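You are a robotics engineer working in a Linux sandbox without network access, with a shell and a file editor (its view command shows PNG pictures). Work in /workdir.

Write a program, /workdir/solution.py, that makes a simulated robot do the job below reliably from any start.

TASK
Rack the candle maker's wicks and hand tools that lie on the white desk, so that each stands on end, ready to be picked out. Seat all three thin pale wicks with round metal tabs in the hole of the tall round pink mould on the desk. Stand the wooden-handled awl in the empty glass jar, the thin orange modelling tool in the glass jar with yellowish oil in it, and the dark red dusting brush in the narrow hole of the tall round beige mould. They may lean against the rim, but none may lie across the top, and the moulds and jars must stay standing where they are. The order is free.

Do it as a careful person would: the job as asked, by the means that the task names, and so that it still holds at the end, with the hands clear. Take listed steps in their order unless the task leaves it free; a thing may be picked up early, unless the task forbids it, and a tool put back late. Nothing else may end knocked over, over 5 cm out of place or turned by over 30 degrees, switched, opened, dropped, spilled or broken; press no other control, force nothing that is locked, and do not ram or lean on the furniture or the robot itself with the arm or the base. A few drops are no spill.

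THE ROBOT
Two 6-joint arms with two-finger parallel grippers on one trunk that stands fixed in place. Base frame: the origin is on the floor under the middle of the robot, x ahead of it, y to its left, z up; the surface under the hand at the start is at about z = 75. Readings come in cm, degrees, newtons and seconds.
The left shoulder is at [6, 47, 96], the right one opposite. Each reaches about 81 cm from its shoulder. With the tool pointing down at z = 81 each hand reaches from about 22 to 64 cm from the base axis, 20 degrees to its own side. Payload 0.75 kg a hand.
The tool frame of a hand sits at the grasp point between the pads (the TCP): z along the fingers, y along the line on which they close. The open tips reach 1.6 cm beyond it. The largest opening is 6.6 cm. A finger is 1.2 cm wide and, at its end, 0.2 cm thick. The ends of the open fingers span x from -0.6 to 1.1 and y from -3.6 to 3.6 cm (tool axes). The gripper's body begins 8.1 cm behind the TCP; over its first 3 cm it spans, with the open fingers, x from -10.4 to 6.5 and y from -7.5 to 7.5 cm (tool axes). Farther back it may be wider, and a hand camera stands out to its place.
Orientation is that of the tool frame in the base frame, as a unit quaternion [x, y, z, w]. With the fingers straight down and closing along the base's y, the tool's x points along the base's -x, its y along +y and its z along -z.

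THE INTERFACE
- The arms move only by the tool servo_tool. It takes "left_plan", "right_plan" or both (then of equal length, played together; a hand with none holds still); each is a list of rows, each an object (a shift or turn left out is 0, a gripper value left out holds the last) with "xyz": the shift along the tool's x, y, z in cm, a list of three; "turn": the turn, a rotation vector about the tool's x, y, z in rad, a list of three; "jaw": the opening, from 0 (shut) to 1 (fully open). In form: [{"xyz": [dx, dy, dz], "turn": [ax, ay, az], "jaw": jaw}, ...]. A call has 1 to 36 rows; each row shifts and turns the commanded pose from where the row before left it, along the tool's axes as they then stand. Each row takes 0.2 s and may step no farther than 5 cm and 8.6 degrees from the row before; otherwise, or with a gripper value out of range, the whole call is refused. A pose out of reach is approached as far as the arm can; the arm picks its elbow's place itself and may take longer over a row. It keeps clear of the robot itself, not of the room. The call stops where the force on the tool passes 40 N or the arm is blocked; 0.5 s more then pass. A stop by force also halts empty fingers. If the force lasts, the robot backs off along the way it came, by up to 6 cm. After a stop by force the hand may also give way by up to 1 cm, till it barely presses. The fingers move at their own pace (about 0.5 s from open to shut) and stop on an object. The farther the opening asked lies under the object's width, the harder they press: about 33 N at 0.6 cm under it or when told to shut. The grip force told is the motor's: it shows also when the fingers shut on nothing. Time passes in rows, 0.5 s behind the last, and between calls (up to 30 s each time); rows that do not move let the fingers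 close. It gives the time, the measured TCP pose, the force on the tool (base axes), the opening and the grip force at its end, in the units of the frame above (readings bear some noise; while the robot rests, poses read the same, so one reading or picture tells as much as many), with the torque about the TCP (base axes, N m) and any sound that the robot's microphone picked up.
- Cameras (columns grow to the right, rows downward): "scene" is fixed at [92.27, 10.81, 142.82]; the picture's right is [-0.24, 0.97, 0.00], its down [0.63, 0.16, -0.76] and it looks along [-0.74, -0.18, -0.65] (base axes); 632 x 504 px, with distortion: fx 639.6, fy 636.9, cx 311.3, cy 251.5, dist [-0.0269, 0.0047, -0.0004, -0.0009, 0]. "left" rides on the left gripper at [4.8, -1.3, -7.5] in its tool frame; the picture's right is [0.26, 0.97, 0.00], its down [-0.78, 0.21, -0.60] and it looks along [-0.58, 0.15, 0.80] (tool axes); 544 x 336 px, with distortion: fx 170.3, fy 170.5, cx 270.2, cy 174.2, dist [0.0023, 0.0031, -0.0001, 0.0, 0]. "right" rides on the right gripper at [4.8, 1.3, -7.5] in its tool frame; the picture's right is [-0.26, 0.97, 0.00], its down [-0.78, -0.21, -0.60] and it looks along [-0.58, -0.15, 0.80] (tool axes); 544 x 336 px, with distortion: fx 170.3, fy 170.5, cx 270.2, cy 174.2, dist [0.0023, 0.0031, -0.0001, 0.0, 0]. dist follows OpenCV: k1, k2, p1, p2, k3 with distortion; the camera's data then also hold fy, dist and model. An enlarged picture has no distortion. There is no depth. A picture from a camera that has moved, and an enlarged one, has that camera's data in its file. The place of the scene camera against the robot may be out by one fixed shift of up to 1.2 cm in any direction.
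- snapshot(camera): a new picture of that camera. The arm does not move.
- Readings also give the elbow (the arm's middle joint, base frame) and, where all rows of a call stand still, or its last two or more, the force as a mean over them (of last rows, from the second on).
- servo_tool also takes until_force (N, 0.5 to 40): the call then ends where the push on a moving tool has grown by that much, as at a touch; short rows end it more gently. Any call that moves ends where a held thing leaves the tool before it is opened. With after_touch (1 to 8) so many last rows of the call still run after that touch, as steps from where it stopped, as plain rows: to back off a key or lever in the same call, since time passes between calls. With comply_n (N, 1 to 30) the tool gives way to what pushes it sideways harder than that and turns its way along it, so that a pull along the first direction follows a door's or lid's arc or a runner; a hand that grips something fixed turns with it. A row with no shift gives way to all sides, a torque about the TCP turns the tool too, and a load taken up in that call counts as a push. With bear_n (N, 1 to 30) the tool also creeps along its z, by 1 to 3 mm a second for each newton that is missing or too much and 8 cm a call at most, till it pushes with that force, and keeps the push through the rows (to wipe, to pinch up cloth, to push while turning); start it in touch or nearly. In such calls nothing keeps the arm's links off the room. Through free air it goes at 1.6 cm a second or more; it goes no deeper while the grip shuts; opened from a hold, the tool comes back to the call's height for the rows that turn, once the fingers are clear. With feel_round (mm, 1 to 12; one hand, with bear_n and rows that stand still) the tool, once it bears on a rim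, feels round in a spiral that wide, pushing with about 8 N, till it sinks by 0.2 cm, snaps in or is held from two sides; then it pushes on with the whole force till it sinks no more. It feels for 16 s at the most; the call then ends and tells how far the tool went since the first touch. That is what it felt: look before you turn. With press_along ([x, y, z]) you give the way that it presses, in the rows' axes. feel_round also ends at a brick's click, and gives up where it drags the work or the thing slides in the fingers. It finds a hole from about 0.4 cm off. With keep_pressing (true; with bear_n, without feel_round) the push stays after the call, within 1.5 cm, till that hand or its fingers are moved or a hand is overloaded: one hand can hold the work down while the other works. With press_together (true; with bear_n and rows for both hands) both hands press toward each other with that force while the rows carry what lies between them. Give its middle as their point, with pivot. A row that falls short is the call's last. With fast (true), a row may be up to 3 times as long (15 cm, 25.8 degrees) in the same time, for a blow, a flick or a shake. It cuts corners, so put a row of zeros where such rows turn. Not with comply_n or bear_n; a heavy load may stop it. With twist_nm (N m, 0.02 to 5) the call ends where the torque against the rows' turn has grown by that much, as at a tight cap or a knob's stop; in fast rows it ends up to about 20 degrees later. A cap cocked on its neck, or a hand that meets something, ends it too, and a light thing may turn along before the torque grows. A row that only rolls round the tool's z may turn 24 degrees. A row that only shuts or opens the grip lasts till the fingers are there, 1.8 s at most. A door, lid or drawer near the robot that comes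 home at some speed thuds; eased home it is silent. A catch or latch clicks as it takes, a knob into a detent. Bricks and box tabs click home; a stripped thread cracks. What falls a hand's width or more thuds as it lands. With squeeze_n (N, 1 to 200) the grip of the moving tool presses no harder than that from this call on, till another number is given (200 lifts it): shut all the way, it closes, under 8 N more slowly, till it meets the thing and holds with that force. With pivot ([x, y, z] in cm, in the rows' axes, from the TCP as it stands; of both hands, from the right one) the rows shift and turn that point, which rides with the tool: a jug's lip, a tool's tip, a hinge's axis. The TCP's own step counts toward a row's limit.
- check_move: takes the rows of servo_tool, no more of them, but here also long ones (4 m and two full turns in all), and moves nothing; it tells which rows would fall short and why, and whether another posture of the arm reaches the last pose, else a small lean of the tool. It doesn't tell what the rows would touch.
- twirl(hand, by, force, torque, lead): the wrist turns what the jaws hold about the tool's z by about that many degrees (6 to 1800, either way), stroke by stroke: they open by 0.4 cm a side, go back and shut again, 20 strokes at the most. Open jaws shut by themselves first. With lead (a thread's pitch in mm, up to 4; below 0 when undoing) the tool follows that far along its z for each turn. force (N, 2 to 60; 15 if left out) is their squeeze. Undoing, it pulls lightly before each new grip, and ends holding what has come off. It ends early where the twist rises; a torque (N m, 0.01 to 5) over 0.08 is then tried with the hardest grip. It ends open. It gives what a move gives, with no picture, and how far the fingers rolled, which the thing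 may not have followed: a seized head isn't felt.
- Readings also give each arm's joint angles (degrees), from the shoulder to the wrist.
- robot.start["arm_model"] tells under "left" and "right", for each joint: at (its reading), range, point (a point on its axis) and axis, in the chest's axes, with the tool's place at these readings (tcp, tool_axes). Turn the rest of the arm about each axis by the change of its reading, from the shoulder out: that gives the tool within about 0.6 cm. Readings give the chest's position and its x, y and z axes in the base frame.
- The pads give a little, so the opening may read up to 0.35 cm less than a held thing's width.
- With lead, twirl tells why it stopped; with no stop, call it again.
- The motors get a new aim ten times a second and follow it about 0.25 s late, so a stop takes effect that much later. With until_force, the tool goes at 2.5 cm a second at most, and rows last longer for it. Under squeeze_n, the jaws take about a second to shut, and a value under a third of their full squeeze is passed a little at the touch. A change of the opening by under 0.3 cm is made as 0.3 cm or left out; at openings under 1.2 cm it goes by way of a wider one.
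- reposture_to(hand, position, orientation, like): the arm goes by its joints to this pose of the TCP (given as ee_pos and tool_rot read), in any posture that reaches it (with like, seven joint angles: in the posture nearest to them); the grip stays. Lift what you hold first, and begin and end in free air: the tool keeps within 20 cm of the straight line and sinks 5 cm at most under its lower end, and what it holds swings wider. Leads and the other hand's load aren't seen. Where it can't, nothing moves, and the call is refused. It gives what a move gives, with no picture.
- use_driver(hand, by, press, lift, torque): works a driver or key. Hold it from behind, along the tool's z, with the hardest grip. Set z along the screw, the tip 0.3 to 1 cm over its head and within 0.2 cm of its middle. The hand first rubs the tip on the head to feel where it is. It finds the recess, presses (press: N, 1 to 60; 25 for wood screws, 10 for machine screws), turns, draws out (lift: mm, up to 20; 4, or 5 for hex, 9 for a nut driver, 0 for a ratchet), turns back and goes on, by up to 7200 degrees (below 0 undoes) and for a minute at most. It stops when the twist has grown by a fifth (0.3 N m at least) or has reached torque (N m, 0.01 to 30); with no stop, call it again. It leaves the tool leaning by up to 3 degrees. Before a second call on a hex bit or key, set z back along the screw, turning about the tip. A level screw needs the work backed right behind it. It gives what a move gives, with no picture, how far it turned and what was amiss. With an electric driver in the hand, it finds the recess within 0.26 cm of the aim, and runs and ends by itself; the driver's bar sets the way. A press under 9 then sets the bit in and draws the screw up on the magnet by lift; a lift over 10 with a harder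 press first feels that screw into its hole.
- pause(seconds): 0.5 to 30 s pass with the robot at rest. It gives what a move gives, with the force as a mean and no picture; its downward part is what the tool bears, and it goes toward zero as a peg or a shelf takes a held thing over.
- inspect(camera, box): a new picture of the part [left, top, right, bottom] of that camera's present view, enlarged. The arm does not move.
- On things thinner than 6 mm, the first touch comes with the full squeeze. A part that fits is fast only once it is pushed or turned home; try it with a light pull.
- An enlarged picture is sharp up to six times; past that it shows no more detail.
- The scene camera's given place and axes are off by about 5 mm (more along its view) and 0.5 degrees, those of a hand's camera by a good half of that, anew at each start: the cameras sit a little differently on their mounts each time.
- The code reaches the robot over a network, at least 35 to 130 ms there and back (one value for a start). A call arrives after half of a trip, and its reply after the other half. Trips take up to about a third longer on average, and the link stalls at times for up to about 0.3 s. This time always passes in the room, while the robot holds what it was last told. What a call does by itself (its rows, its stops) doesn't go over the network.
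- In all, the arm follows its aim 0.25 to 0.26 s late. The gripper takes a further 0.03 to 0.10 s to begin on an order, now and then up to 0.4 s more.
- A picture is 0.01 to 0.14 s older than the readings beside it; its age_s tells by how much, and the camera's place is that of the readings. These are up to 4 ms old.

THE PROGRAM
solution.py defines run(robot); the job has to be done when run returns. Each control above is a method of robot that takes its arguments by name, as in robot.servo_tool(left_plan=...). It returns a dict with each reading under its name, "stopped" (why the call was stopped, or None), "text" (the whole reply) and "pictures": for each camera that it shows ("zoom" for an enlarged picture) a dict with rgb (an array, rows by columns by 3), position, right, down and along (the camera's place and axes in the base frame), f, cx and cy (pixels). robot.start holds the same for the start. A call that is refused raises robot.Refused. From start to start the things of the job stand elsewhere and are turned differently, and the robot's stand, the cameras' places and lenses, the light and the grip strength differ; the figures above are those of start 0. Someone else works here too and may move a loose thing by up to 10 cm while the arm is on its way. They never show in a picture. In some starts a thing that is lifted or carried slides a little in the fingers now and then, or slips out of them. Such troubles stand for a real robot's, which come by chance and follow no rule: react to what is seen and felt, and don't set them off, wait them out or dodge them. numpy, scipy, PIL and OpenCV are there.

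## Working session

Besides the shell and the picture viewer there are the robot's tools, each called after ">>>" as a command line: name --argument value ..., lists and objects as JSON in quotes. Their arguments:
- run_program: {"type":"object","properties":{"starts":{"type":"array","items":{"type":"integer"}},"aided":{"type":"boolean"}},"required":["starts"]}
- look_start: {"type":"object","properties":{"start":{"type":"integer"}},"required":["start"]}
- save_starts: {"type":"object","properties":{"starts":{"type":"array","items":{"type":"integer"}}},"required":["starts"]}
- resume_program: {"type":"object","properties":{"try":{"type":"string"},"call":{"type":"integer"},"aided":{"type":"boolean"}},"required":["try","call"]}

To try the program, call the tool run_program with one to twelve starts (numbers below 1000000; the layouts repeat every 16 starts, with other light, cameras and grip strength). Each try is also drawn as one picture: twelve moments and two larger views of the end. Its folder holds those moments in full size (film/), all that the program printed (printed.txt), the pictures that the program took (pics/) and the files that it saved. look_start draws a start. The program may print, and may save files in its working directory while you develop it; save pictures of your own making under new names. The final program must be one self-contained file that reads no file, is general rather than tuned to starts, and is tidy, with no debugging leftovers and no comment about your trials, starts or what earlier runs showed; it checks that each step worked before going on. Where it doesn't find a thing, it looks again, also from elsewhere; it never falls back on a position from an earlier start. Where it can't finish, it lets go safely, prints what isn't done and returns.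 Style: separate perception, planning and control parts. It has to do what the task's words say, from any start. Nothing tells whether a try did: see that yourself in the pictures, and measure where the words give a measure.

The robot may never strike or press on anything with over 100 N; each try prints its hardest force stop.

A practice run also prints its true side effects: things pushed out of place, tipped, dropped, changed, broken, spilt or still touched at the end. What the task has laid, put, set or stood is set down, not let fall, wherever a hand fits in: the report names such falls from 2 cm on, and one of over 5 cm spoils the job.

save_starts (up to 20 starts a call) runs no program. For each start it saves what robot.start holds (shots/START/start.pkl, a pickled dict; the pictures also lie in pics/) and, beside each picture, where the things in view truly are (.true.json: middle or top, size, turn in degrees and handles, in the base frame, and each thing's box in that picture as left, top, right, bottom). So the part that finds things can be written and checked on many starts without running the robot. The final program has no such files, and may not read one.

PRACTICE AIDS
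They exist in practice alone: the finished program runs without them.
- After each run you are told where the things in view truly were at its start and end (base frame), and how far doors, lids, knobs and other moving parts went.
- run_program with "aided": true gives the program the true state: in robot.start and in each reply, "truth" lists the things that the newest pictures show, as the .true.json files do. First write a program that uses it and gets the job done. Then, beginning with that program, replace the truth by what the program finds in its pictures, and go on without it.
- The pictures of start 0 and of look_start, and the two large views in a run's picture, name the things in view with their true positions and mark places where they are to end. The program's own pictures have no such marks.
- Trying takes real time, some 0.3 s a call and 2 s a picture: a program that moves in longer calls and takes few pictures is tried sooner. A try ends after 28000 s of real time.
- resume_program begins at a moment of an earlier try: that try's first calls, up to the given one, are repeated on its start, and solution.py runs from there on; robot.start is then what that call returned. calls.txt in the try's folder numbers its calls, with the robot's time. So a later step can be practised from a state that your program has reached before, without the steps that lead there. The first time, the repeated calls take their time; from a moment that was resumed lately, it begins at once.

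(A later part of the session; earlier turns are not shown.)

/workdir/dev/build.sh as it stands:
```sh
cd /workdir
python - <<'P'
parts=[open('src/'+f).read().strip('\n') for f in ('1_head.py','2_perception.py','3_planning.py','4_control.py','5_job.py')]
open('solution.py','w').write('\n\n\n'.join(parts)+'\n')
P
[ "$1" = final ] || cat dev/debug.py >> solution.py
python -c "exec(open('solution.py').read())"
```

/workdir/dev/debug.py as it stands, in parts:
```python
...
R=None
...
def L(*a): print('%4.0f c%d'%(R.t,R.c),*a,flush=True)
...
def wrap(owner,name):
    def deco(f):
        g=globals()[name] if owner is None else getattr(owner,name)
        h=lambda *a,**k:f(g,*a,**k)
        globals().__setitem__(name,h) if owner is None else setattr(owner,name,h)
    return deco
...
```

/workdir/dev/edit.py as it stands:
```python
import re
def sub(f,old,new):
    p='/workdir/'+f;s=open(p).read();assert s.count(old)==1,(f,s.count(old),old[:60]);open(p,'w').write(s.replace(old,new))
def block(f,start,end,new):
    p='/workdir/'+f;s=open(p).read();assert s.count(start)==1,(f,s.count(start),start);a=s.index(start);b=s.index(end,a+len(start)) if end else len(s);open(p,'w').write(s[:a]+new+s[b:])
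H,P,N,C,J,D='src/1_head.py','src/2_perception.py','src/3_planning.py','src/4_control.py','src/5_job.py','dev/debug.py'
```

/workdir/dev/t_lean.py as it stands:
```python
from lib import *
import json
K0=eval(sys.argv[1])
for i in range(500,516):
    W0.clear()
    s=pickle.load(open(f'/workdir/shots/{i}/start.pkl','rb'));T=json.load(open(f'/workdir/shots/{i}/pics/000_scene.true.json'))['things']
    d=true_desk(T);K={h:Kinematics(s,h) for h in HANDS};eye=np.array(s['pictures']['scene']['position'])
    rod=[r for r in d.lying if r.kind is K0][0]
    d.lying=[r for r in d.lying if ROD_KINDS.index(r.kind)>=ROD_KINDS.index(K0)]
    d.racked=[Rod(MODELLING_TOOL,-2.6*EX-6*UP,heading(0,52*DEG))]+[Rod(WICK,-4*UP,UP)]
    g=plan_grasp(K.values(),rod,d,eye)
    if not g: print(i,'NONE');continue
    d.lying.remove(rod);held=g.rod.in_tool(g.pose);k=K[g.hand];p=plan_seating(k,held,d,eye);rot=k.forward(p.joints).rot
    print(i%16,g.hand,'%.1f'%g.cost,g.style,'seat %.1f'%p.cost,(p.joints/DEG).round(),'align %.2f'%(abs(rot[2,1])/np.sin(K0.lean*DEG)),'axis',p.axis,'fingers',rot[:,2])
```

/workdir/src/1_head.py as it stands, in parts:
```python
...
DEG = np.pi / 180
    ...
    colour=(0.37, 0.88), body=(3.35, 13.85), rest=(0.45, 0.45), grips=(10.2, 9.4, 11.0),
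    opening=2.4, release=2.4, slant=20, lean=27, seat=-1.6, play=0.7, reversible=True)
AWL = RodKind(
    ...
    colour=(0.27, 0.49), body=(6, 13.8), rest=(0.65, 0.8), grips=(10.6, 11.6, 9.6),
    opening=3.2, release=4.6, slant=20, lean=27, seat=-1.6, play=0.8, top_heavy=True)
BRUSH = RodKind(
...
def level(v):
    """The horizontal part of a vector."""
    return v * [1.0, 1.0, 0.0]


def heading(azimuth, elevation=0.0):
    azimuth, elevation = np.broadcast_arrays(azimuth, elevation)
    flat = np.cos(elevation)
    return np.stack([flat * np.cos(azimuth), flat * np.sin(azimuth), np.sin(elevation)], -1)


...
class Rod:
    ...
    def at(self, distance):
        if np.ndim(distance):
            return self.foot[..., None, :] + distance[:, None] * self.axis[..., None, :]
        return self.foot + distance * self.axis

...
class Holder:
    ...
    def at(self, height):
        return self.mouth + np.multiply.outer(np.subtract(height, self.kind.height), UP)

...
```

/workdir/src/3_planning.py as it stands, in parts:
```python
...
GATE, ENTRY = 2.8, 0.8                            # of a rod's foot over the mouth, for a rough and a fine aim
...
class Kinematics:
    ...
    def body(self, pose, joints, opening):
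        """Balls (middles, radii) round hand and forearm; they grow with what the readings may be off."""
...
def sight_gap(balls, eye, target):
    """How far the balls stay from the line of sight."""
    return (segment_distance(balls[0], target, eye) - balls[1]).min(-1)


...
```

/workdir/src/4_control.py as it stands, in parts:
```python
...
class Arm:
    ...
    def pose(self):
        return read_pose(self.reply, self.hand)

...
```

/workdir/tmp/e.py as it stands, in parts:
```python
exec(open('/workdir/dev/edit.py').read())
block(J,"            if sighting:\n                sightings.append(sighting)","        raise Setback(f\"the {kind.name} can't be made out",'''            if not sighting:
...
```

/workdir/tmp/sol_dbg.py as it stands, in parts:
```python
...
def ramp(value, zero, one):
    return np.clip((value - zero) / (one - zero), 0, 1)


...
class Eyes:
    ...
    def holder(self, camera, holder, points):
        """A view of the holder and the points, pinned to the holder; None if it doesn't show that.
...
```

>>> resume_program --try "066_start733" --call 339 --aided true

```text
start 733: the program ran to its end; ended at 265 s after 3 calls; force stops 0; side effects: awl is still touched; picture: runs/069_start733/film.png
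truly, at the start (base frame, cm): tabbed wick middle [27.0, 20.0, 75.3], turned -90.0 degrees; tall pink tulip mould middle [41.9, 22.3, 78.0], turned 168.0 degrees; tabbed wick middle [37.0, 12.0, 75.4], turned -90.0 degrees; tabbed wick middle [27.0, 28.0, 75.3], turned -90.0 degrees; wooden awl middle [28.8, 4.8, 75.7], turned 39.0 degrees; empty candle jar middle [51.4, -1.3, 78.4], turned 7.0 degrees; orange modelling tool middle [33.1, -11.1, 75.5], turned -73.0 degrees; empty candle jar middle [53.2, 9.5, 78.4], turned 85.0 degrees; dusting brush middle [44.7, -28.2, 75.6], turned 38.0 degrees; tall rosebud mould middle [47.6, -16.9, 78.0], turned -92.0 degrees; warming plate cord middle [59.9, -24.0, 75.7]; warming plate middle [68.8, 26.3, 80.4], turned -88.0 degrees
truly, at the end (base frame, cm): tabbed wick middle [27.0, 20.0, 75.3], turned -90.0 degrees; tall pink tulip mould middle [39.7, 31.9, 78.0], turned 163.0 degrees; tabbed wick middle [40.3, 31.8, 82.0], turned -128.0 degrees; tabbed wick middle [39.1, 31.6, 82.0], turned 123.0 degrees; wooden awl middle [51.1, -0.9, 88.0], turned -77.0 degrees; empty candle jar middle [51.6, -0.3, 78.4], turned 11.0 degrees; orange modelling tool middle [54.6, 11.8, 82.4], turned -121.0 degrees; empty candle jar middle [53.2, 9.5, 78.4], turned 85.0 degrees; dusting brush middle [44.7, -28.2, 75.6], turned 38.0 degrees; tall rosebud mould middle [47.6, -16.9, 78.0], turned -92.0 degrees; fan button middle [70.4, 4.1, 77.9], slid to -0.0 (shut 0.0, open 0.2); blue hand fan middle [72.5, 4.7, 76.8], turned -74.0 degrees; warming plate cord middle [59.9, -24.0, 75.7]; fan rotor middle [77.3, 6.1, 76.8], turned to 0.0 degrees (shut 0.0, open 360.0); warming plate middle [68.8, 26.3, 80.4], turned -88.0 degrees;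 small weighing cup middle [16.5, 67.5, 77.3], turned -90.0 degrees
truly, parts that move: fan button slides from 0 (shut) to 2 (open) mm: -0 at the start, -0 to -0 on the way, -0 at the end; fan rotor turns from 0 (shut) to 360 (open) degrees: 0 at the start, 0 to 0 on the way, 0 at the end
tall pink tulip mould [39.7, 31.9, 78.0] 163.0
wooden awl [51.1, -0.9, 88.0] -76.0
empty candle jar [51.6, -0.3, 78.4] 11.0
orange modelling tool [54.6, 11.8, 82.4] -121.0
empty candle jar [53.2, 9.5, 78.4] 85.0
tall rosebud mould [47.6, -16.9, 78.0] -92.0
```

>>> resume_program --try "066_start733" --call 337 --aided true

```text
start 733: the program ran to its end; ended at 258 s after 3 calls; force stops 0; side effects: awl is still touched; picture: runs/070_start733/film.png
truly, at the start (base frame, cm): tabbed wick middle [27.0, 20.0, 75.3], turned -90.0 degrees; tall pink tulip mould middle [41.9, 22.3, 78.0], turned 168.0 degrees; tabbed wick middle [37.0, 12.0, 75.4], turned -90.0 degrees; tabbed wick middle [27.0, 28.0, 75.3], turned -90.0 degrees; wooden awl middle [28.8, 4.8, 75.7], turned 39.0 degrees; empty candle jar middle [51.4, -1.3, 78.4], turned 7.0 degrees; orange modelling tool middle [33.1, -11.1, 75.5], turned -73.0 degrees; empty candle jar middle [53.2, 9.5, 78.4], turned 85.0 degrees; dusting brush middle [44.7, -28.2, 75.6], turned 38.0 degrees; tall rosebud mould middle [47.6, -16.9, 78.0], turned -92.0 degrees; warming plate cord middle [59.9, -24.0, 75.7]; warming plate middle [68.8, 26.3, 80.4], turned -88.0 degrees
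truly, at the end (base frame, cm): tabbed wick middle [27.0, 20.0, 75.3], turned -90.0 degrees; tall pink tulip mould middle [39.7, 31.9, 78.0], turned 163.0 degrees; tabbed wick middle [40.3, 31.8, 82.0], turned -128.0 degrees; tabbed wick middle [39.1, 31.6, 82.0], turned 123.0 degrees; wooden awl middle [32.3, 4.3, 84.2], turned 39.0 degrees; empty candle jar middle [51.4, -1.3, 78.4], turned 7.0 degrees; orange modelling tool middle [54.6, 11.8, 82.4], turned -121.0 degrees; empty candle jar middle [53.2, 9.5, 78.4], turned 85.0 degrees; dusting brush middle [44.7, -28.2, 75.6], turned 38.0 degrees; tall rosebud mould middle [47.6, -16.9, 78.0], turned -92.0 degrees; warming plate cord middle [59.9, -24.0, 75.7]; fan button middle [70.4, 4.1, 77.9], slid to -0.0 (shut 0.0, open 0.2); small weighing cup middle [16.5, 67.5, 77.3], turned -90.0 degrees; blue hand fan middle [72.5, 4.7, 76.8], turned -74.0 degrees
truly, parts that move: fan button slides from 0 (shut) to 2 (open) mm: -0 at the start, -0 to -0 on the way, -0 at the end; fan rotor turns from 0 (shut) to 360 (open) degrees: 0 at the start, 0 to 0 on the way, 0 at the end
tall pink tulip mould [39.7, 31.9, 78.0] 163.0
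wooden awl [32.3, 4.3, 84.1] 39.0
empty candle jar [51.4, -1.3, 78.4] 7.0
orange modelling tool [54.6, 11.8, 82.4] -121.0
empty candle jar [53.2, 9.5, 78.4] 85.0
tall rosebud mould [47.6, -16.9, 78.0] -92.0
```

```bash
cd /workdir; python - <<'E'
import glob,re,numpy as np,collections
Z=collections.defaultdict(list)
for f in sorted(glob.glob('runs/0[4-6]*/out.txt')):
    cur=None;first=False
    for l in open(f):
        if ' RACK ' in l: cur=l.split('RACK ')[1][:3]
        m=re.search(r'measured rough \[(.*?)\]',l)
        if m: Z[cur].append(np.array(m.group(1).split(),float))
for k,v in Z.items():
    v=np.array(v);print(k,len(v),np.percentile(v[:,2],[0,2,10,50,90,98,100]).round(1),'lateral',np.percentile(np.hypot(v[:,0],v[:,1]),[50,90,100]).round(1))
E
grep -n "GATE\|SAG\|\.gate" src/*.py | cut -c1-170
```

```text
wic 180 [0.8 1.5 2.  2.8 3.6 3.8 4.5] lateral [2.4 3.4 4.8]
mod 58 [0.5 1.4 1.8 2.8 3.7 4.3 4.4] lateral [0.9 1.6 2.7]
awl 58 [1.1 1.3 1.6 2.6 3.3 3.7 4.2] lateral [0.8 1.8 2.7]
bru 63 [0.7 0.8 1.5 2.4 3.6 4.1 4.4] lateral [1.3 2.8 3.8]
src/3_planning.py:13:GATE, ENTRY = 2.8, 0.8                            # of a rod's foot over the mouth, for a rough and a fine aim
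src/3_planning.py:14:SAG = 1.5                                         # of a rising arm under its commanded way
src/3_planning.py:238:    gate = level(entry) + GATE * UP + (2.0 if mates else 0.0) * unit(heading(way) + 0.5 * back)
src/3_planning.py:368:        room = clearance((points - SAG * UP, radii), desk)
src/5_job.py:292:            self.present(arm, plan, plan.gate)
src/5_job.py:307:                arm.shift((plan.gate[2] - foot()[2]) * UP, step=1.0)
```

```bash
cd /workdir; grep -n -B1 -A9 "wrap(Eyes,'holder')\|check_neighbours\|wrap(None,'sight_holder')" dev/debug.py | cut -c1-260; grep -n "SURE_HOLDER" src/2_perception.py | head -2; sed -n '/^def sight_holder/,/^def pin/p' src/2_perception.py
```

```text
64-    finally: f=R.fit;save('close',R.v,[f],text='%.2f'%f.score,args=(rod,reach));L('  close %.2f'%f.score,(f.middle-rod.middle)[:2],'%.1f'%np.degrees(np.cross(rod.axis,f.axis)[2]))
65:@wrap(None,'sight_holder')
66-def _(g,v,h,reach,step):
67-    f=g(v,h,reach,step);R.seen=f
68-    if len(reach)==3: save('wide',pin(v,f,h),[],[h],'%.2f'%f.score,(h,))
69-    return f
70:@wrap(Eyes,'holder')
71-def _(g,s,cam,h,pts):
72-    p=g(s,cam,h,pts);f=R.seen;d=unit(f.mouth-R.v.place)
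73-    R.pin='%s %.2f %.1f r%.0f'%(cam[0],f.score,np.linalg.norm(np.cross(d,f.mouth-h.mouth)),np.degrees(f.axis@unit(np.cross(d,UP))));R.h=h
74-    save('pin' if p else 'nopin',pin(R.v,f,h),[],[h],R.pin,(h,cam))
75-    if not p: L('  NOPIN',R.pin)
76-    elif len(pts)==1 and pts[0] is h.mouth: L('    nb',h.kind.name,R.pin)
77-    return p
78-@wrap(None,'sight_tab')
79-def _(g,v,rod):
6:SURE_ROD, SURE_HOLDER = 0.45, 0.72          # the least scores of things that count as seen
303:        best = SURE_HOLDER
def sight_holder(view, holder, reach, step):
    """Where the holder seems to be to a camera that is turned against its readings. Reach and step
    count aside, up, round the line of sight and, if given, along it."""
    sight = holder.mouth - view.place
    side = unit(np.cross(UP, sight))

    def vary(aside, up, roll, farther=0.0):
        swing = turn(up * side + aside * np.cross(side, unit(sight)) + roll * sight, 1 / np.linalg.norm(sight))
        mouth = view.place + swing @ sight + farther * (swing @ unit(sight))
        return Holder(holder.kind, mouth, axis=swing @ holder.axis)

    return best_fit(view.but(blur=1.0), holder_scores, vary, reach, step, rounds=2)


def pin(view, seen, holder):
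```

```bash
cd /workdir; python - <<'E'
exec(open('/workdir/dev/edit.py').read())
sub(H,'opening=2.4, release=2.4,','opening=2.4, release=5.0,')
sub(H,'opening=3.2, release=4.6,','opening=3.2, release=5.2,')
sub(N,'GATE, ENTRY = 2.8, 0.8 ','GATE, ENTRY = 4.3, 0.8 ')
sub(D,"@wrap(None,'sight_tab')","""@wrap(Job,'check_neighbours')
def _(g,s,arm):
    eye=s.eyes.scene.place
    for h in s.desk.holders.values():
        d=np.linalg.norm(level(h.mouth-arm.pose.pos));gap=min(sight_gap(a.body(),eye,h.at(3)) for a in s.arms.values())
        if h.score and d<22 and gap<=6:
            ring=h.kind.radius*heading(np.arange(0,360,45)*DEG);spots=np.r_[h.mouth+ring,h.at(1)+ring]
            share=ramp(sight_gap(arm.body(),eye,spots[:,None]),1.6,0.3).mean()
            with contextlib.redirect_stdout(None):
                s.eyes.holder('scene',h,[h.mouth]);a=R.pin
                s.eyes.holder(arm.hand,h,[h.mouth]);b=R.pin
            L('    SKIPPED','seat' if s.held else 'pick',h.kind.name[:4],'%.1f %.1f %.2f'%(d,gap,share),a,b)
    g(s,arm)
@wrap(None,'sight_tab')""")
E
sh dev/build.sh; cd dev; for k in MODELLING_TOOL AWL BRUSH; do python t_lean.py $k | awk '{printf "%s:%s ", $1, $3} END {print ""}'; done
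```

```text
4:3.0 5:0.6 6:1.4 7:1.8 8:1.5 9:2.9 10:1.1 11:1.6 12:1.5 13:1.3 14:3.6 15:1.6 0:0.9 1:4.6 2:2.5 3:1.1 
4:2.6 5:1.4 6:1.0 7:1.9 8:1.1 9:0.9 10:1.1 11:0.8 12:0.9 13:0.9 14:0.9 15:1.0 0:2.2 1:1.5 2:1.4 3:1.4 
4:1.1 5:1.9 6:0.5 7:0.6 8:1.0 9:0.5 10:0.5 11:1.4 12:1.3 13:0.8 14:0.9 15:1.0 0:2.0 1:0.6 2:1.2 3:1.1 
```

>>> run_program --starts '[736,733,742,743,744,746,747,748,750,751,753,754]'

```text
start 736: the program ran to its end; ended at 507 s after 591 calls; force stops 0; side effects: none; picture: runs/071_start736/film.png
truly, at the start (base frame, cm): tabbed wick middle [27.0, 20.0, 75.3], turned -90.0 degrees; tall pink tulip mould middle [41.8, 21.4, 78.0], turned -148.0 degrees; tabbed wick middle [37.0, 12.0, 75.4], turned -90.0 degrees; tabbed wick middle [27.0, 28.0, 75.3], turned -90.0 degrees; wooden awl middle [24.3, 5.0, 75.7], turned -96.0 degrees; empty candle jar middle [50.3, -5.6, 78.4], turned -169.0 degrees; orange modelling tool middle [34.2, -11.8, 75.5], turned -89.0 degrees; empty candle jar middle [49.4, 7.4, 78.4], turned -178.0 degrees; dusting brush middle [24.8, -21.8, 75.6], turned -86.0 degrees; tall rosebud mould middle [46.7, -23.8, 78.0], turned 87.0 degrees; warming plate cord middle [59.9, -24.0, 75.7]; warming plate middle [68.8, 26.3, 80.4], turned -88.0 degrees
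truly, at the end (base frame, cm): tabbed wick middle [42.3, 22.4, 82.0], turned 40.0 degrees; tall pink tulip mould middle [41.8, 21.4, 78.0], turned -148.0 degrees; tabbed wick middle [41.2, 21.4, 82.0], turned 40.0 degrees; tabbed wick middle [42.3, 21.0, 82.0], turned 9.0 degrees; wooden awl middle [50.3, -4.1, 81.2], turned -95.0 degrees; empty candle jar middle [50.3, -5.6, 78.4], turned -169.0 degrees; orange modelling tool middle [49.5, 10.1, 82.4], turned -97.0 degrees; empty candle jar middle [49.4, 7.4, 78.4], turned -178.0 degrees; dusting brush middle [48.0, -27.4, 84.9], turned -67.0 degrees; tall rosebud mould middle [46.7, -23.8, 78.0], turned 87.0 degrees; warming plate cord middle [59.9, -24.0, 75.7]
truly, parts that move: fan rotor turns from 0 (shut) to 360 (open) degrees: 0 at the start, 0 to 0 on the way, 0 at the end; fan button slides from 0 (shut) to 2 (open) mm: -0 at the start, -0 to -0 on the way, -0 at the end; dial turns from 0 (shut) to 355 (open) degrees: 0 at the start, 0 to 0 on the way, 0 at the end; wick case lid turns from 0 (shut) to 125 (open) degrees: -0 at the start, -0 to -0 on the way, -0 at the end
All wicks and tools stand in their holders.

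start 733: the program ran to its end; ended at 517 s after 647 calls; force stops 0; side effects: none; picture: runs/071_start733/film.png
truly, at the start (base frame, cm): tabbed wick middle [27.0, 20.0, 75.3], turned -90.0 degrees; tall pink tulip mould middle [41.9, 22.3, 78.0], turned 168.0 degrees; tabbed wick middle [37.0, 12.0, 75.4], turned -90.0 degrees; tabbed wick middle [27.0, 28.0, 75.3], turned -90.0 degrees; wooden awl middle [28.8, 4.8, 75.7], turned 39.0 degrees; empty candle jar middle [51.4, -1.3, 78.4], turned 7.0 degrees; orange modelling tool middle [33.1, -11.1, 75.5], turned -73.0 degrees; empty candle jar middle [53.2, 9.5, 78.4], turned 85.0 degrees; dusting brush middle [44.7, -28.2, 75.6], turned 38.0 degrees; tall rosebud mould middle [47.6, -16.9, 78.0], turned -92.0 degrees; warming plate cord middle [59.9, -24.0, 75.7]; warming plate middle [68.8, 26.3, 80.4], turned -88.0 degrees
truly, at the end (base frame, cm): tabbed wick middle [40.6, 23.7, 81.9], turned -171.0 degrees; tall pink tulip mould middle [41.9, 22.3, 78.0], turned 168.0 degrees; tabbed wick middle [41.7, 21.6, 82.0], turned -130.0 degrees; tabbed wick middle [42.6, 22.8, 82.0], turned 109.0 degrees; wooden awl middle [50.2, -0.3, 81.2], turned -56.0 degrees; empty candle jar middle [51.4, -1.3, 78.4], turned 7.0 degrees; orange modelling tool middle [50.5, 9.0, 82.4], turned 9.0 degrees; empty candle jar middle [53.2, 9.5, 78.4], turned 85.0 degrees; dusting brush middle [45.8, -13.4, 84.8], turned 119.0 degrees; tall rosebud mould middle [47.6, -16.9, 78.0], turned -92.0 degrees; small weighing cup middle [16.5, 67.5, 77.3], turned -90.0 degrees
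truly, parts that move: fan button slides from 0 (shut) to 2 (open) mm: -0 at the start, -0 to -0 on the way, -0 at the end; fan rotor turns from 0 (shut) to 360 (open) degrees: 0 at the start, 0 to 0 on the way, 0 at the end; hot plate knob turns from 0 (shut) to 240 (open) degrees: 0 at the start, 0 to 0 on the way, 0 at the end; dial turns from 0 (shut) to 355 (open) degrees: 0 at the start, 0 to 0 on the way, 0 at the end; wick case lid turns from 0 (shut) to 125 (open) degrees: -0 at the start, -0 to -0 on the way, -0 at the end
Trying again: the brush is not where it was seen
All wicks and tools stand in their holders.

start 742: the program ran to its end; ended at 499 s after 636 calls; force stops 0; side effects: none; picture: runs/071_start742/film.png
truly, at the start (base frame, cm): tabbed wick middle [27.0, 25.0, 75.3], turned -90.0 degrees; tall pink tulip mould middle [52.5, 28.8, 78.0], turned -105.0 degrees; tabbed wick middle [37.0, 17.0, 75.4], turned -90.0 degrees; tabbed wick middle [27.0, 33.0, 75.3], turned -90.0 degrees; wooden awl middle [28.9, 4.5, 75.7], turned 0.0 degrees; empty candle jar middle [52.3, 2.5, 78.4], turned -44.0 degrees; orange modelling tool middle [37.5, -9.2, 75.5], turned -81.0 degrees; empty candle jar middle [53.3, 14.4, 78.4], turned -76.0 degrees; dusting brush middle [35.2, -34.0, 75.6], turned -129.0 degrees; tall rosebud mould middle [46.3, -10.0, 78.0], turned 129.0 degrees; warming plate cord middle [59.9, -19.0, 75.7]
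truly, at the end (base frame, cm): tabbed wick middle [52.5, 29.6, 82.0], turned 87.0 degrees; tall pink tulip mould middle [52.5, 28.8, 78.0], turned -105.0 degrees; tabbed wick middle [50.7, 28.4, 82.0], turned -145.0 degrees; tabbed wick middle [52.8, 28.2, 82.0], turned 72.0 degrees; wooden awl middle [51.8, 3.9, 81.2], turned -69.0 degrees; empty candle jar middle [52.3, 2.5, 78.4], turned -44.0 degrees; orange modelling tool middle [55.7, 15.7, 82.4], turned -150.0 degrees; empty candle jar middle [53.3, 14.4, 78.4], turned -76.0 degrees; dusting brush middle [45.7, -6.1, 84.8], turned 98.0 degrees; tall rosebud mould middle [46.3, -10.0, 78.0], turned 129.0 degrees
truly, parts that move: fan button slides from 0 (shut) to 2 (open) mm: -0 at the start, -0 to -0 on the way, -0 at the end; fan rotor turns from 0 (shut) to 360 (open) degrees: 0 at the start, 0 to 0 on the way, 0 at the end; dial turns from 0 (shut) to 355 (open) degrees: 0 at the start, 0 to 0 on the way, 0 at the end; wick case lid turns from 0 (shut) to 125 (open) degrees: -0 at the start, -0 to -0 on the way, -0 at the end
Trying again: the left arm fell short of its aim
Trying again: the brush is not where it was seen
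All wicks and tools stand in their holders.

start 743: the program ran to its end; ended at 490 s after 609 calls; force stops 0; side effects: none; picture: runs/071_start743/film.png
truly, at the start (base frame, cm): tabbed wick middle [27.0, 25.0, 75.3], turned -90.0 degrees; tall pink tulip mould middle [42.8, 28.1, 78.0], turned -115.0 degrees; tabbed wick middle [37.0, 17.0, 75.4], turned -90.0 degrees; tabbed wick middle [27.0, 33.0, 75.3], turned -90.0 degrees; wooden awl middle [24.6, -6.9, 75.7], turned -93.0 degrees; empty candle jar middle [44.0, 4.0, 78.4], turned -90.0 degrees; orange modelling tool middle [36.3, -10.9, 75.5], turned -85.0 degrees; empty candle jar middle [51.2, 13.6, 78.4], turned -160.0 degrees; dusting brush middle [41.4, -32.5, 75.6], turned -86.0 degrees; tall rosebud mould middle [47.6, -9.2, 78.0], turned -177.0 degrees; warming plate cord middle [59.9, -19.0, 75.7]
truly, at the end (base frame, cm): tabbed wick middle [43.1, 29.2, 82.0], turned -172.0 degrees; tall pink tulip mould middle [42.8, 28.1, 78.0], turned -115.0 degrees; tabbed wick middle [43.6, 27.7, 82.0], turned -92.0 degrees; tabbed wick middle [42.3, 27.9, 82.0], turned 150.0 degrees; wooden awl middle [42.8, 5.0, 81.2], turned -48.0 degrees; empty candle jar middle [44.0, 4.0, 78.4], turned -90.0 degrees; orange modelling tool middle [53.5, 15.1, 82.5], turned -146.0 degrees; empty candle jar middle [51.2, 13.6, 78.4], turned -160.0 degrees; dusting brush middle [43.7, -9.5, 84.8], turned -177.0 degrees; tall rosebud mould middle [47.6, -9.2, 78.0], turned -177.0 degrees
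truly, parts that move: fan button slides from 0 (shut) to 2 (open) mm: -0 at the start, -0 to -0 on the way, -0 at the end; fan rotor turns from 0 (shut) to 360 (open) degrees: 0 at the start, 0 to 0 on the way, 0 at the end; dial turns from 0 (shut) to 355 (open) degrees: 0 at the start, 0 to 0 on the way, 0 at the end
All wicks and tools stand in their holders.

start 744: the program ran to its end; ended at 562 s after 609 calls; force stops 0; side effects: none; picture: runs/071_start744/film.png
truly, at the start (base frame, cm): tabbed wick middle [27.0, 25.0, 75.3], turned -90.0 degrees; tall pink tulip mould middle [47.5, 27.8, 78.0], turned -65.0 degrees; tabbed wick middle [37.0, 17.0, 75.4], turned -90.0 degrees; tabbed wick middle [27.0, 33.0, 75.3], turned -90.0 degrees; wooden awl middle [29.5, 6.6, 75.7], turned 162.0 degrees; empty candle jar middle [44.0, 4.0, 78.4], turned -90.0 degrees; orange modelling tool middle [32.1, -8.1, 75.5], turned -104.0 degrees; empty candle jar middle [52.3, 17.2, 78.4], turned 82.0 degrees; dusting brush middle [26.4, -9.3, 75.6], turned 98.0 degrees; tall rosebud mould middle [48.2, -12.0, 78.0], turned -117.0 degrees; warming plate cord middle [59.9, -19.0, 75.7]
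truly, at the end (base frame, cm): tabbed wick middle [46.9, 27.5, 82.0], turned 41.0 degrees; tall pink tulip mould middle [47.5, 27.8, 78.0], turned -65.0 degrees; tabbed wick middle [48.2, 27.4, 82.0], turned 179.0 degrees; tabbed wick middle [47.7, 28.8, 82.0], turned -51.0 degrees; wooden awl middle [44.0, 5.5, 81.2], turned -90.0 degrees; empty candle jar middle [44.0, 4.0, 78.4], turned -90.0 degrees; orange modelling tool middle [53.9, 19.4, 82.4], turned -125.0 degrees; empty candle jar middle [52.3, 17.2, 78.4], turned 82.0 degrees; dusting brush middle [47.9, -15.9, 84.8], turned -92.0 degrees; tall rosebud mould middle [48.2, -12.0, 78.0], turned -117.0 degrees
truly, parts that move: fan rotor turns from 0 (shut) to 360 (open) degrees: 0 at the start, 0 to 0 on the way, 0 at the end; fan button slides from 0 (shut) to 2 (open) mm: -0 at the start, -0 to -0 on the way, -0 at the end; dial turns from 0 (shut) to 355 (open) degrees: 0 at the start, 0 to 0 on the way, 0 at the end; wick case lid turns from 0 (shut) to 125 (open) degrees: -0 at the start, -0 to -0 on the way, -0 at the end
All wicks and tools stand in their holders.

start 746: the program ran to its end; ended at 498 s after 640 calls; force stops 0; side effects: none; picture: runs/071_start746/film.png
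truly, at the start (base frame, cm): tabbed wick middle [27.0, 20.0, 75.3], turned -90.0 degrees; tall pink tulip mould middle [54.2, 23.5, 78.0], turned 104.0 degrees; tabbed wick middle [37.0, 12.0, 75.4], turned -90.0 degrees; tabbed wick middle [27.0, 28.0, 75.3], turned -90.0 degrees; wooden awl middle [26.1, -8.1, 75.7], turned -96.0 degrees; empty candle jar middle [44.0, -1.0, 78.4], turned -90.0 degrees; orange modelling tool middle [35.0, -0.3, 75.5], turned 77.0 degrees; empty candle jar middle [51.5, 13.7, 78.4], turned -111.0 degrees; dusting brush middle [40.3, -37.2, 75.6], turned -8.0 degrees; tall rosebud mould middle [52.1, -11.3, 78.0], turned -21.0 degrees; warming plate cord middle [59.9, -24.0, 75.7]; warming plate middle [68.8, 26.3, 80.4], turned -88.0 degrees
truly, at the end (base frame, cm): tabbed wick middle [52.4, 23.5, 82.0], turned -108.0 degrees; tall pink tulip mould middle [54.2, 23.5, 78.0], turned 105.0 degrees; tabbed wick middle [54.2, 22.6, 82.0], turned 98.0 degrees; tabbed wick middle [54.5, 24.0, 82.0], turned -111.0 degrees; wooden awl middle [43.4, -2.4, 81.2], turned 59.0 degrees; empty candle jar middle [44.0, -1.0, 78.4], turned -90.0 degrees; orange modelling tool middle [49.1, 12.3, 82.5], turned -151.0 degrees; empty candle jar middle [51.5, 13.7, 78.4], turned -111.0 degrees; dusting brush middle [52.7, -15.2, 84.8], turned -82.0 degrees; tall rosebud mould middle [52.1, -11.3, 78.0], turned -21.0 degrees; warming plate cord middle [59.9, -24.0, 75.7]
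truly, parts that move: fan rotor turns from 0 (shut) to 360 (open) degrees: 0 at the start, 0 to 0 on the way, 0 at the end; fan button slides from 0 (shut) to 2 (open) mm: -0 at the start, -0 to -0 on the way, -0 at the end; dial turns from 0 (shut) to 355 (open) degrees: 0 at the start, 0 to 0 on the way, 0 at the end; wick case lid turns from 0 (shut) to 125 (open) degrees: -0 at the start, -0 to -0 on the way, -0 at the end
All wicks and tools stand in their holders.

start 747: the program ran to its end; ended at 540 s after 617 calls; force stops 0; side effects: none; picture: runs/071_start747/film.png
truly, at the start (base frame, cm): tabbed wick middle [32.0, 25.0, 75.3], turned -90.0 degrees; tall pink tulip mould middle [54.6, 25.6, 78.0], turned 164.0 degrees; tabbed wick middle [42.0, 17.0, 75.4], turned -90.0 degrees; tabbed wick middle [32.0, 33.0, 75.3], turned -90.0 degrees; wooden awl middle [30.2, -4.2, 75.7], turned -105.0 degrees; empty candle jar middle [47.3, -6.6, 78.4], turned -13.0 degrees; orange modelling tool middle [49.6, 4.0, 75.5], turned 6.0 degrees; empty candle jar middle [50.0, 13.0, 78.4], turned -90.0 degrees; dusting brush middle [39.9, -18.9, 75.6], turned 9.0 degrees; tall rosebud mould middle [55.2, -18.8, 78.0], turned -132.0 degrees; warming plate cord middle [64.9, -19.0, 75.7]
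truly, at the end (base frame, cm): tabbed wick middle [55.2, 25.5, 82.0], turned 54.0 degrees; tall pink tulip mould middle [54.6, 25.6, 78.0], turned 164.0 degrees; tabbed wick middle [54.1, 26.5, 82.0], turned -103.0 degrees; tabbed wick middle [54.0, 25.2, 82.0], turned 31.0 degrees; wooden awl middle [48.1, -5.3, 81.2], turned -122.0 degrees; empty candle jar middle [47.3, -6.6, 78.4], turned -13.0 degrees; orange modelling tool middle [52.4, 14.2, 82.4], turned -152.0 degrees; empty candle jar middle [50.0, 13.0, 78.4], turned -90.0 degrees; dusting brush middle [54.5, -22.6, 84.9], turned -96.0 degrees; tall rosebud mould middle [55.2, -18.8, 78.0], turned -132.0 degrees
truly, parts that move: fan button slides from 0 (shut) to 2 (open) mm: -0 at the start, -0 to -0 on the way, -0 at the end; fan rotor turns from 0 (shut) to 360 (open) degrees: 0 at the start, 0 to 0 on the way, 0 at the end; sprung tweezer leaf turns from 0 (shut) to 6 (open) degrees: -0 at the start, -0 to -0 on the way, -0 at the end; dial turns from 0 (shut) to 355 (open) degrees: 0 at the start, 0 to 0 on the way, 0 at the end; wick case lid turns from 0 (shut) to 125 (open) degrees: -0 at the start, -0 to -0 on the way, -0 at the end
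All wicks and tools stand in their holders.

start 748: the program ran to its end; ended at 458 s after 600 calls; force stops 0; side effects: none; picture: runs/071_start748/film.png
truly, at the start (base frame, cm): tabbed wick middle [27.0, 20.0, 75.3], turned -90.0 degrees; tall pink tulip mould middle [43.8, 21.1, 78.0], turned 163.0 degrees; tabbed wick middle [37.0, 12.0, 75.4], turned -90.0 degrees; tabbed wick middle [27.0, 28.0, 75.3], turned -90.0 degrees; wooden awl middle [35.7, 20.9, 75.7], turned 99.0 degrees; empty candle jar middle [49.4, -3.7, 78.4], turned 95.0 degrees; orange modelling tool middle [31.0, -3.8, 75.5], turned -147.0 degrees; empty candle jar middle [53.2, 16.9, 78.4], turned -174.0 degrees; dusting brush middle [39.5, -25.5, 75.6], turned 1.0 degrees; tall rosebud mould middle [43.7, -16.6, 78.0], turned 86.0 degrees; warming plate cord middle [59.9, -24.0, 75.7]; warming plate middle [68.8, 26.3, 80.4], turned -88.0 degrees
truly, at the end (base frame, cm): tabbed wick middle [44.2, 20.6, 82.0], turned -161.0 degrees; tall pink tulip mould middle [43.8, 21.1, 78.0], turned 163.0 degrees; tabbed wick middle [43.8, 21.8, 82.0], turned 39.0 degrees; tabbed wick middle [42.2, 20.3, 82.0], turned 174.0 degrees; wooden awl middle [48.4, -4.8, 81.2], turned 53.0 degrees; empty candle jar middle [49.4, -3.7, 78.4], turned 95.0 degrees; orange modelling tool middle [55.4, 15.4, 82.5], turned 149.0 degrees; empty candle jar middle [53.2, 16.9, 78.4], turned -174.0 degrees; dusting brush middle [47.6, -17.0, 84.8], turned -5.0 degrees; tall rosebud mould middle [43.7, -16.6, 78.0], turned 86.0 degrees; warming plate cord middle [59.9, -24.0, 75.7]
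truly, parts that move: fan button slides from 0 (shut) to 2 (open) mm: -0 at the start, -0 to -0 on the way, -0 at the end; fan rotor turns from 0 (shut) to 360 (open) degrees: 0 at the start, 0 to 0 on the way, 0 at the end; dial turns from 0 (shut) to 355 (open) degrees: 0 at the start, 0 to 0 on the way, 0 at the end; wick case lid turns from 0 (shut) to 125 (open) degrees: -0 at the start, -0 to -0 on the way, -0 at the end
All wicks and tools stand in their holders.

start 750: the program ran to its end; ended at 472 s after 596 calls; force stops 0; side effects: none; picture: runs/071_start750/film.png
truly, at the start (base frame, cm): tabbed wick middle [32.0, 20.0, 75.3], turned -90.0 degrees; tall pink tulip mould middle [52.8, 23.4, 78.0], turned 14.0 degrees; tabbed wick middle [42.0, 12.0, 75.4], turned -90.0 degrees; tabbed wick middle [32.0, 28.0, 75.3], turned -90.0 degrees; wooden awl middle [31.6, 9.7, 75.7], turned 72.0 degrees; empty candle jar middle [49.0, -4.4, 78.4], turned 74.0 degrees; orange modelling tool middle [36.3, -5.4, 75.5], turned -147.0 degrees; empty candle jar middle [56.7, 8.9, 78.4], turned -75.0 degrees; dusting brush middle [32.8, -22.5, 75.6], turned 38.0 degrees; tall rosebud mould middle [54.4, -15.4, 78.0], turned 87.0 degrees; warming plate cord middle [64.9, -24.0, 75.7]
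truly, at the end (base frame, cm): tabbed wick middle [52.3, 25.2, 81.9], turned 88.0 degrees; tall pink tulip mould middle [52.8, 23.4, 78.0], turned 14.0 degrees; tabbed wick middle [53.5, 23.3, 82.0], turned 176.0 degrees; tabbed wick middle [52.2, 23.0, 82.0], turned 78.0 degrees; wooden awl middle [48.9, -2.9, 81.2], turned -93.0 degrees; empty candle jar middle [49.0, -4.4, 78.4], turned 74.0 degrees; orange modelling tool middle [57.7, 11.4, 82.5], turned -117.0 degrees; empty candle jar middle [56.7, 8.9, 78.4], turned -75.0 degrees; dusting brush middle [53.8, -19.3, 84.8], turned -97.0 degrees; tall rosebud mould middle [54.4, -15.4, 78.0], turned 87.0 degrees
truly, parts that move: fan rotor turns from 0 (shut) to 360 (open) degrees: 0 at the start, 0 to 0 on the way, 0 at the end; fan button slides from 0 (shut) to 2 (open) mm: -0 at the start, -0 to -0 on the way, -0 at the end; dial turns from 0 (shut) to 355 (open) degrees: 0 at the start, 0 to 0 on the way, 0 at the end; wick case lid turns from 0 (shut) to 125 (open) degrees: -0 at the start, -0 to -0 on the way, -0 at the end
All wicks and tools stand in their holders.

start 751: the program ran to its end; ended at 518 s after 604 calls; force stops 0; side effects: none; picture: runs/071_start751/film.png
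truly, at the start (base frame, cm): tabbed wick middle [27.0, 20.0, 75.3], turned -90.0 degrees; tall pink tulip mould middle [49.0, 23.5, 78.0], turned 70.0 degrees; tabbed wick middle [37.0, 12.0, 75.4], turned -90.0 degrees; tabbed wick middle [27.0, 28.0, 75.3], turned -90.0 degrees; wooden awl middle [26.5, 2.6, 75.7], turned -98.0 degrees; empty candle jar middle [54.2, 1.9, 78.4], turned -90.0 degrees; orange modelling tool middle [44.8, -7.7, 75.5], turned -7.0 degrees; empty candle jar middle [54.3, 11.8, 78.4], turned -82.0 degrees; dusting brush middle [37.1, -35.9, 75.6], turned -70.0 degrees; tall rosebud mould middle [50.1, -15.1, 78.0], turned 106.0 degrees; warming plate middle [68.8, 26.3, 80.4], turned -88.0 degrees
truly, at the end (base frame, cm): tabbed wick middle [48.8, 24.5, 82.0], turned 67.0 degrees; tall pink tulip mould middle [49.0, 23.5, 78.0], turned 70.0 degrees; tabbed wick middle [49.7, 23.3, 82.0], turned -154.0 degrees; tabbed wick middle [48.4, 23.2, 82.0], turned 35.0 degrees; wooden awl middle [53.7, 0.5, 81.2], turned 65.0 degrees; empty candle jar middle [54.2, 1.9, 78.4], turned -90.0 degrees; orange modelling tool middle [51.6, 12.0, 82.4], turned -2.0 degrees; empty candle jar middle [54.3, 11.8, 78.4], turned -82.0 degrees; dusting brush middle [51.5, -18.8, 84.8], turned -68.0 degrees; tall rosebud mould middle [50.1, -15.1, 78.0], turned 106.0 degrees
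truly, parts that move: fan rotor turns from 0 (shut) to 360 (open) degrees: 0 at the start, 0 to 0 on the way, 0 at the end; fan button slides from 0 (shut) to 2 (open) mm: -0 at the start, -0 to -0 on the way, -0 at the end; dial turns from 0 (shut) to 355 (open) degrees: 0 at the start, 0 to 0 on the way, 0 at the end; wick case lid turns from 0 (shut) to 125 (open) degrees: -0 at the start, -0 to -0 on the way, -0 at the end
Trying again: the wick is not where it was seen
All wicks and tools stand in their holders.

start 753: the program ran to its end; ended at 473 s after 614 calls; force stops 0; side effects: none; picture: runs/071_start753/film.png
truly, at the start (base frame, cm): tabbed wick middle [27.0, 20.0, 75.3], turned -90.0 degrees; tall pink tulip mould middle [41.9, 21.0, 78.0], turned 91.0 degrees; tabbed wick middle [37.0, 12.0, 75.4], turned -90.0 degrees; tabbed wick middle [27.0, 28.0, 75.3], turned -90.0 degrees; wooden awl middle [31.7, 2.8, 75.7], turned -167.0 degrees; empty candle jar middle [47.0, 4.4, 78.4], turned 73.0 degrees; orange modelling tool middle [28.0, -10.8, 75.5], turned -57.0 degrees; empty candle jar middle [54.5, 15.9, 78.4], turned -12.0 degrees; dusting brush middle [29.8, -34.3, 75.6], turned -67.0 degrees; tall rosebud mould middle [40.1, -15.8, 78.0], turned -93.0 degrees; warming plate cord middle [59.9, -24.0, 75.7]; warming plate middle [68.8, 26.3, 80.4], turned -88.0 degrees; fan button middle [70.4, 4.1, 77.9], slid to -0.0 (shut 0.0, open 0.2)
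truly, at the end (base frame, cm): tabbed wick middle [41.6, 20.3, 82.0], turned 146.0 degrees; tall pink tulip mould middle [41.9, 21.0, 78.0], turned 91.0 degrees; tabbed wick middle [42.6, 21.4, 82.0], turned -159.0 degrees; tabbed wick middle [40.7, 22.2, 82.0], turned 74.0 degrees; wooden awl middle [46.0, 3.3, 81.2], turned 59.0 degrees; empty candle jar middle [47.0, 4.4, 78.4], turned 73.0 degrees; orange modelling tool middle [57.0, 14.8, 82.4], turned 157.0 degrees; empty candle jar middle [54.5, 15.9, 78.4], turned -12.0 degrees; dusting brush middle [43.9, -16.7, 84.8], turned -12.0 degrees; tall rosebud mould middle [40.1, -15.8, 78.0], turned -93.0 degrees
truly, parts that move: fan button slides from 0 (shut) to 2 (open) mm: -0 at the start, -0 to -0 on the way, -0 at the end; fan rotor turns from 0 (shut) to 360 (open) degrees: 0 at the start, 0 to 0 on the way, 0 at the end; dial turns from 0 (shut) to 355 (open) degrees: 0 at the start, 0 to 0 on the way, 0 at the end; wick case lid turns from 0 (shut) to 125 (open) degrees: -0 at the start, -0 to -0 on the way, -0 at the end
All wicks and tools stand in their holders.

start 754: the program ran to its end; ended at 554 s after 633 calls; force stops 0; side effects: none; picture: runs/071_start754/film.png
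truly, at the start (base frame, cm): tabbed wick middle [27.0, 20.0, 75.3], turned -90.0 degrees; tall pink tulip mould middle [52.3, 21.1, 78.0], turned 78.0 degrees; tabbed wick middle [37.0, 12.0, 75.4], turned -90.0 degrees; tabbed wick middle [27.0, 28.0, 75.3], turned -90.0 degrees; wooden awl middle [32.2, 3.8, 75.7], turned 133.0 degrees; empty candle jar middle [44.0, -1.0, 78.4], turned -90.0 degrees; orange modelling tool middle [44.2, -7.6, 75.5], turned -6.0 degrees; empty candle jar middle [54.2, 8.1, 78.4], turned -179.0 degrees; dusting brush middle [36.0, -34.2, 75.6], turned -111.0 degrees; tall rosebud mould middle [44.9, -20.0, 78.0], turned 107.0 degrees; warming plate cord middle [59.9, -24.0, 75.7]
truly, at the end (base frame, cm): tabbed wick middle [53.1, 20.9, 82.0], turned 12.0 degrees; tall pink tulip mould middle [52.3, 21.1, 78.0], turned 78.0 degrees; tabbed wick middle [51.8, 20.8, 82.0], turned 19.0 degrees; tabbed wick middle [51.8, 22.8, 82.0], turned -5.0 degrees; wooden awl middle [43.3, 0.3, 81.2], turned -61.0 degrees; empty candle jar middle [44.0, -1.0, 78.4], turned -90.0 degrees; orange modelling tool middle [51.5, 8.2, 82.4], turned -3.0 degrees; empty candle jar middle [54.2, 8.1, 78.4], turned -179.0 degrees; dusting brush middle [44.1, -16.2, 84.8], turned 98.0 degrees; tall rosebud mould middle [44.9, -20.0, 78.0], turned 107.0 degrees; small weighing cup middle [16.5, 67.5, 77.3], turned -90.0 degrees
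truly, parts that move: fan button slides from 0 (shut) to 2 (open) mm: -0 at the start, -0 to -0 on the way, -0 at the end; fan rotor turns from 0 (shut) to 360 (open) degrees: 0 at the start, 0 to 0 on the way, 0 at the end; dial turns from 0 (shut) to 355 (open) degrees: 0 at the start, 0 to 0 on the way, 0 at the end
All wicks and tools stand in their holders.
```

```bash
cd /workdir; cp -r src src_bak9; grep -h "SKIPPED pick" runs/071_*/out.txt | awk '{$1="";$2="";$3="";$4="";print}' | sort -k2 -n | awk '$2<18' | column -c 200; echo; grep -h "SKIPPED seat" runs/071_*/out.txt | wc -l; grep -B3 -A2 "fell short" runs/071_start742/out.txt | cut -c1-330
```

```text
18
  28 c37 REFUSED reposture_to [ 20.92 -10.99   0.   145.1  -30.26 -10.62 -65.75] [40.81 31.71 94.33] it found no way there; nothing moved
  30 c39 OUTOFREACH servo_tool [('left hand out of reach, approached as far as the arm can', "row 3 (row 3: the arm can't take that pose from this posture; short by 0.4 cm and 3.0 degrees)")]
  31 c40 REPOSTURE
Trying again: the left arm fell short of its aim
  32 c41 REPOSTURE
  36 c54 survey scene p 1.00 [52.5 28.9] b 0.95 [46.5 -9.8] j 0.98 [53.3 14.5] e 0.90 [52.4  2.6] | b 1.09 [ 37. -32.] a 1.06 [26.  5.] m 1.03 [38. -9.] w 0.80 [27. 25.] w 0.76 [37. 17.]bash: column: command not found
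```

```bash
cd /workdir; grep -h "SKIPPED pick" runs/071_*/out.txt | wc -l; grep -h "SKIPPED pick" runs/071_*/out.txt | awk '{print $5,$6,$7,$8,"|",$10,"|",$14,$15}' | sort -k4 -n | awk '$2<19' | paste - - ; echo; grep -h "SKIPPED seat" runs/071_*/out.txt | awk '{print $5,$6,$7,$8,"|",$10,"|",$14,$15}' | sort -k4 -n | paste - -
```

```text
18
beig 18.2 5.8 0.00 | 0.90 | 0.43 4.6	beig 9.0 5.8 0.00 | 0.90 | 0.55 2.8
empt 11.8 5.6 0.00 | 0.93 | 0.87 0.3	empt 12.3 5.9 0.00 | 0.84 | 0.89 0.7
empt 16.4 4.9 0.00 | 0.81 | 0.26 1.7	pink 8.5 5.8 0.00 | 0.98 | 0.63 0.8
jar 13.7 5.1 0.01 | 0.88 | 0.89 0.3	empt 9.2 4.9 0.03 | 0.87 | 0.44 4.8
jar 8.6 4.2 0.04 | 0.82 | 0.46 1.1	empt 9.9 4.5 0.06 | 0.87 | 0.53 0.6
pink 18.6 3.7 0.13 | 0.97 | 0.75 1.3	pink 10.4 3.1 0.17 | 0.95 | 0.28 2.8
empt 6.7 1.3 0.33 | 0.76 | 0.71 0.8	empt 11.9 1.3 0.39 | 0.85 | 0.53 1.0
pink 11.2 0.7 0.45 | 0.90 | 0.27 3.2	pink 12.7 -0.5 0.73 | 0.20 | 0.13 2.8

empt 4.7 5.6 0.00 | 0.83 | 0.35 8.0	jar 9.5 4.9 0.00 | 0.81 | 0.05 7.3
pink 1.6 5.2 0.00 | 0.98 | 0.00 0.0	pink 1.7 5.9 0.00 | 0.97 | 0.00 0.0
pink 11.5 5.1 0.00 | 0.99 | 0.54 0.3	pink 14.9 5.4 0.00 | 0.94 | 0.00 0.0
pink 3.1 5.2 0.00 | 0.87 | 0.00 0.0	beig 4.0 4.3 0.01 | 0.86 | 0.70 0.8
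pink 3.1 5.1 0.01 | 0.97 | 0.00 0.0	pink 12.2 4.5 0.03 | 0.91 | 0.00 0.0
beig 9.6 4.4 0.07 | 0.67 | 0.49 8.4	beig 16.4 2.4 0.18 | 0.85 | 0.46 8.3
pink 8.7 2.2 0.21 | 0.64 | 0.05 2.9	empt 13.3 1.7 0.42 | 0.63 | 0.32 6.8
empt 19.5 -0.2 0.73 | 0.44 | 0.00 0.0	pink 12.7 0.0 0.73 | 0.23 | 0.95 1.0
empt 9.0 -0.5 0.80 | 0.55 | 0.33 4.5	pink 17.2 0.3 0.81 | 0.22 | 0.03 0.6
```

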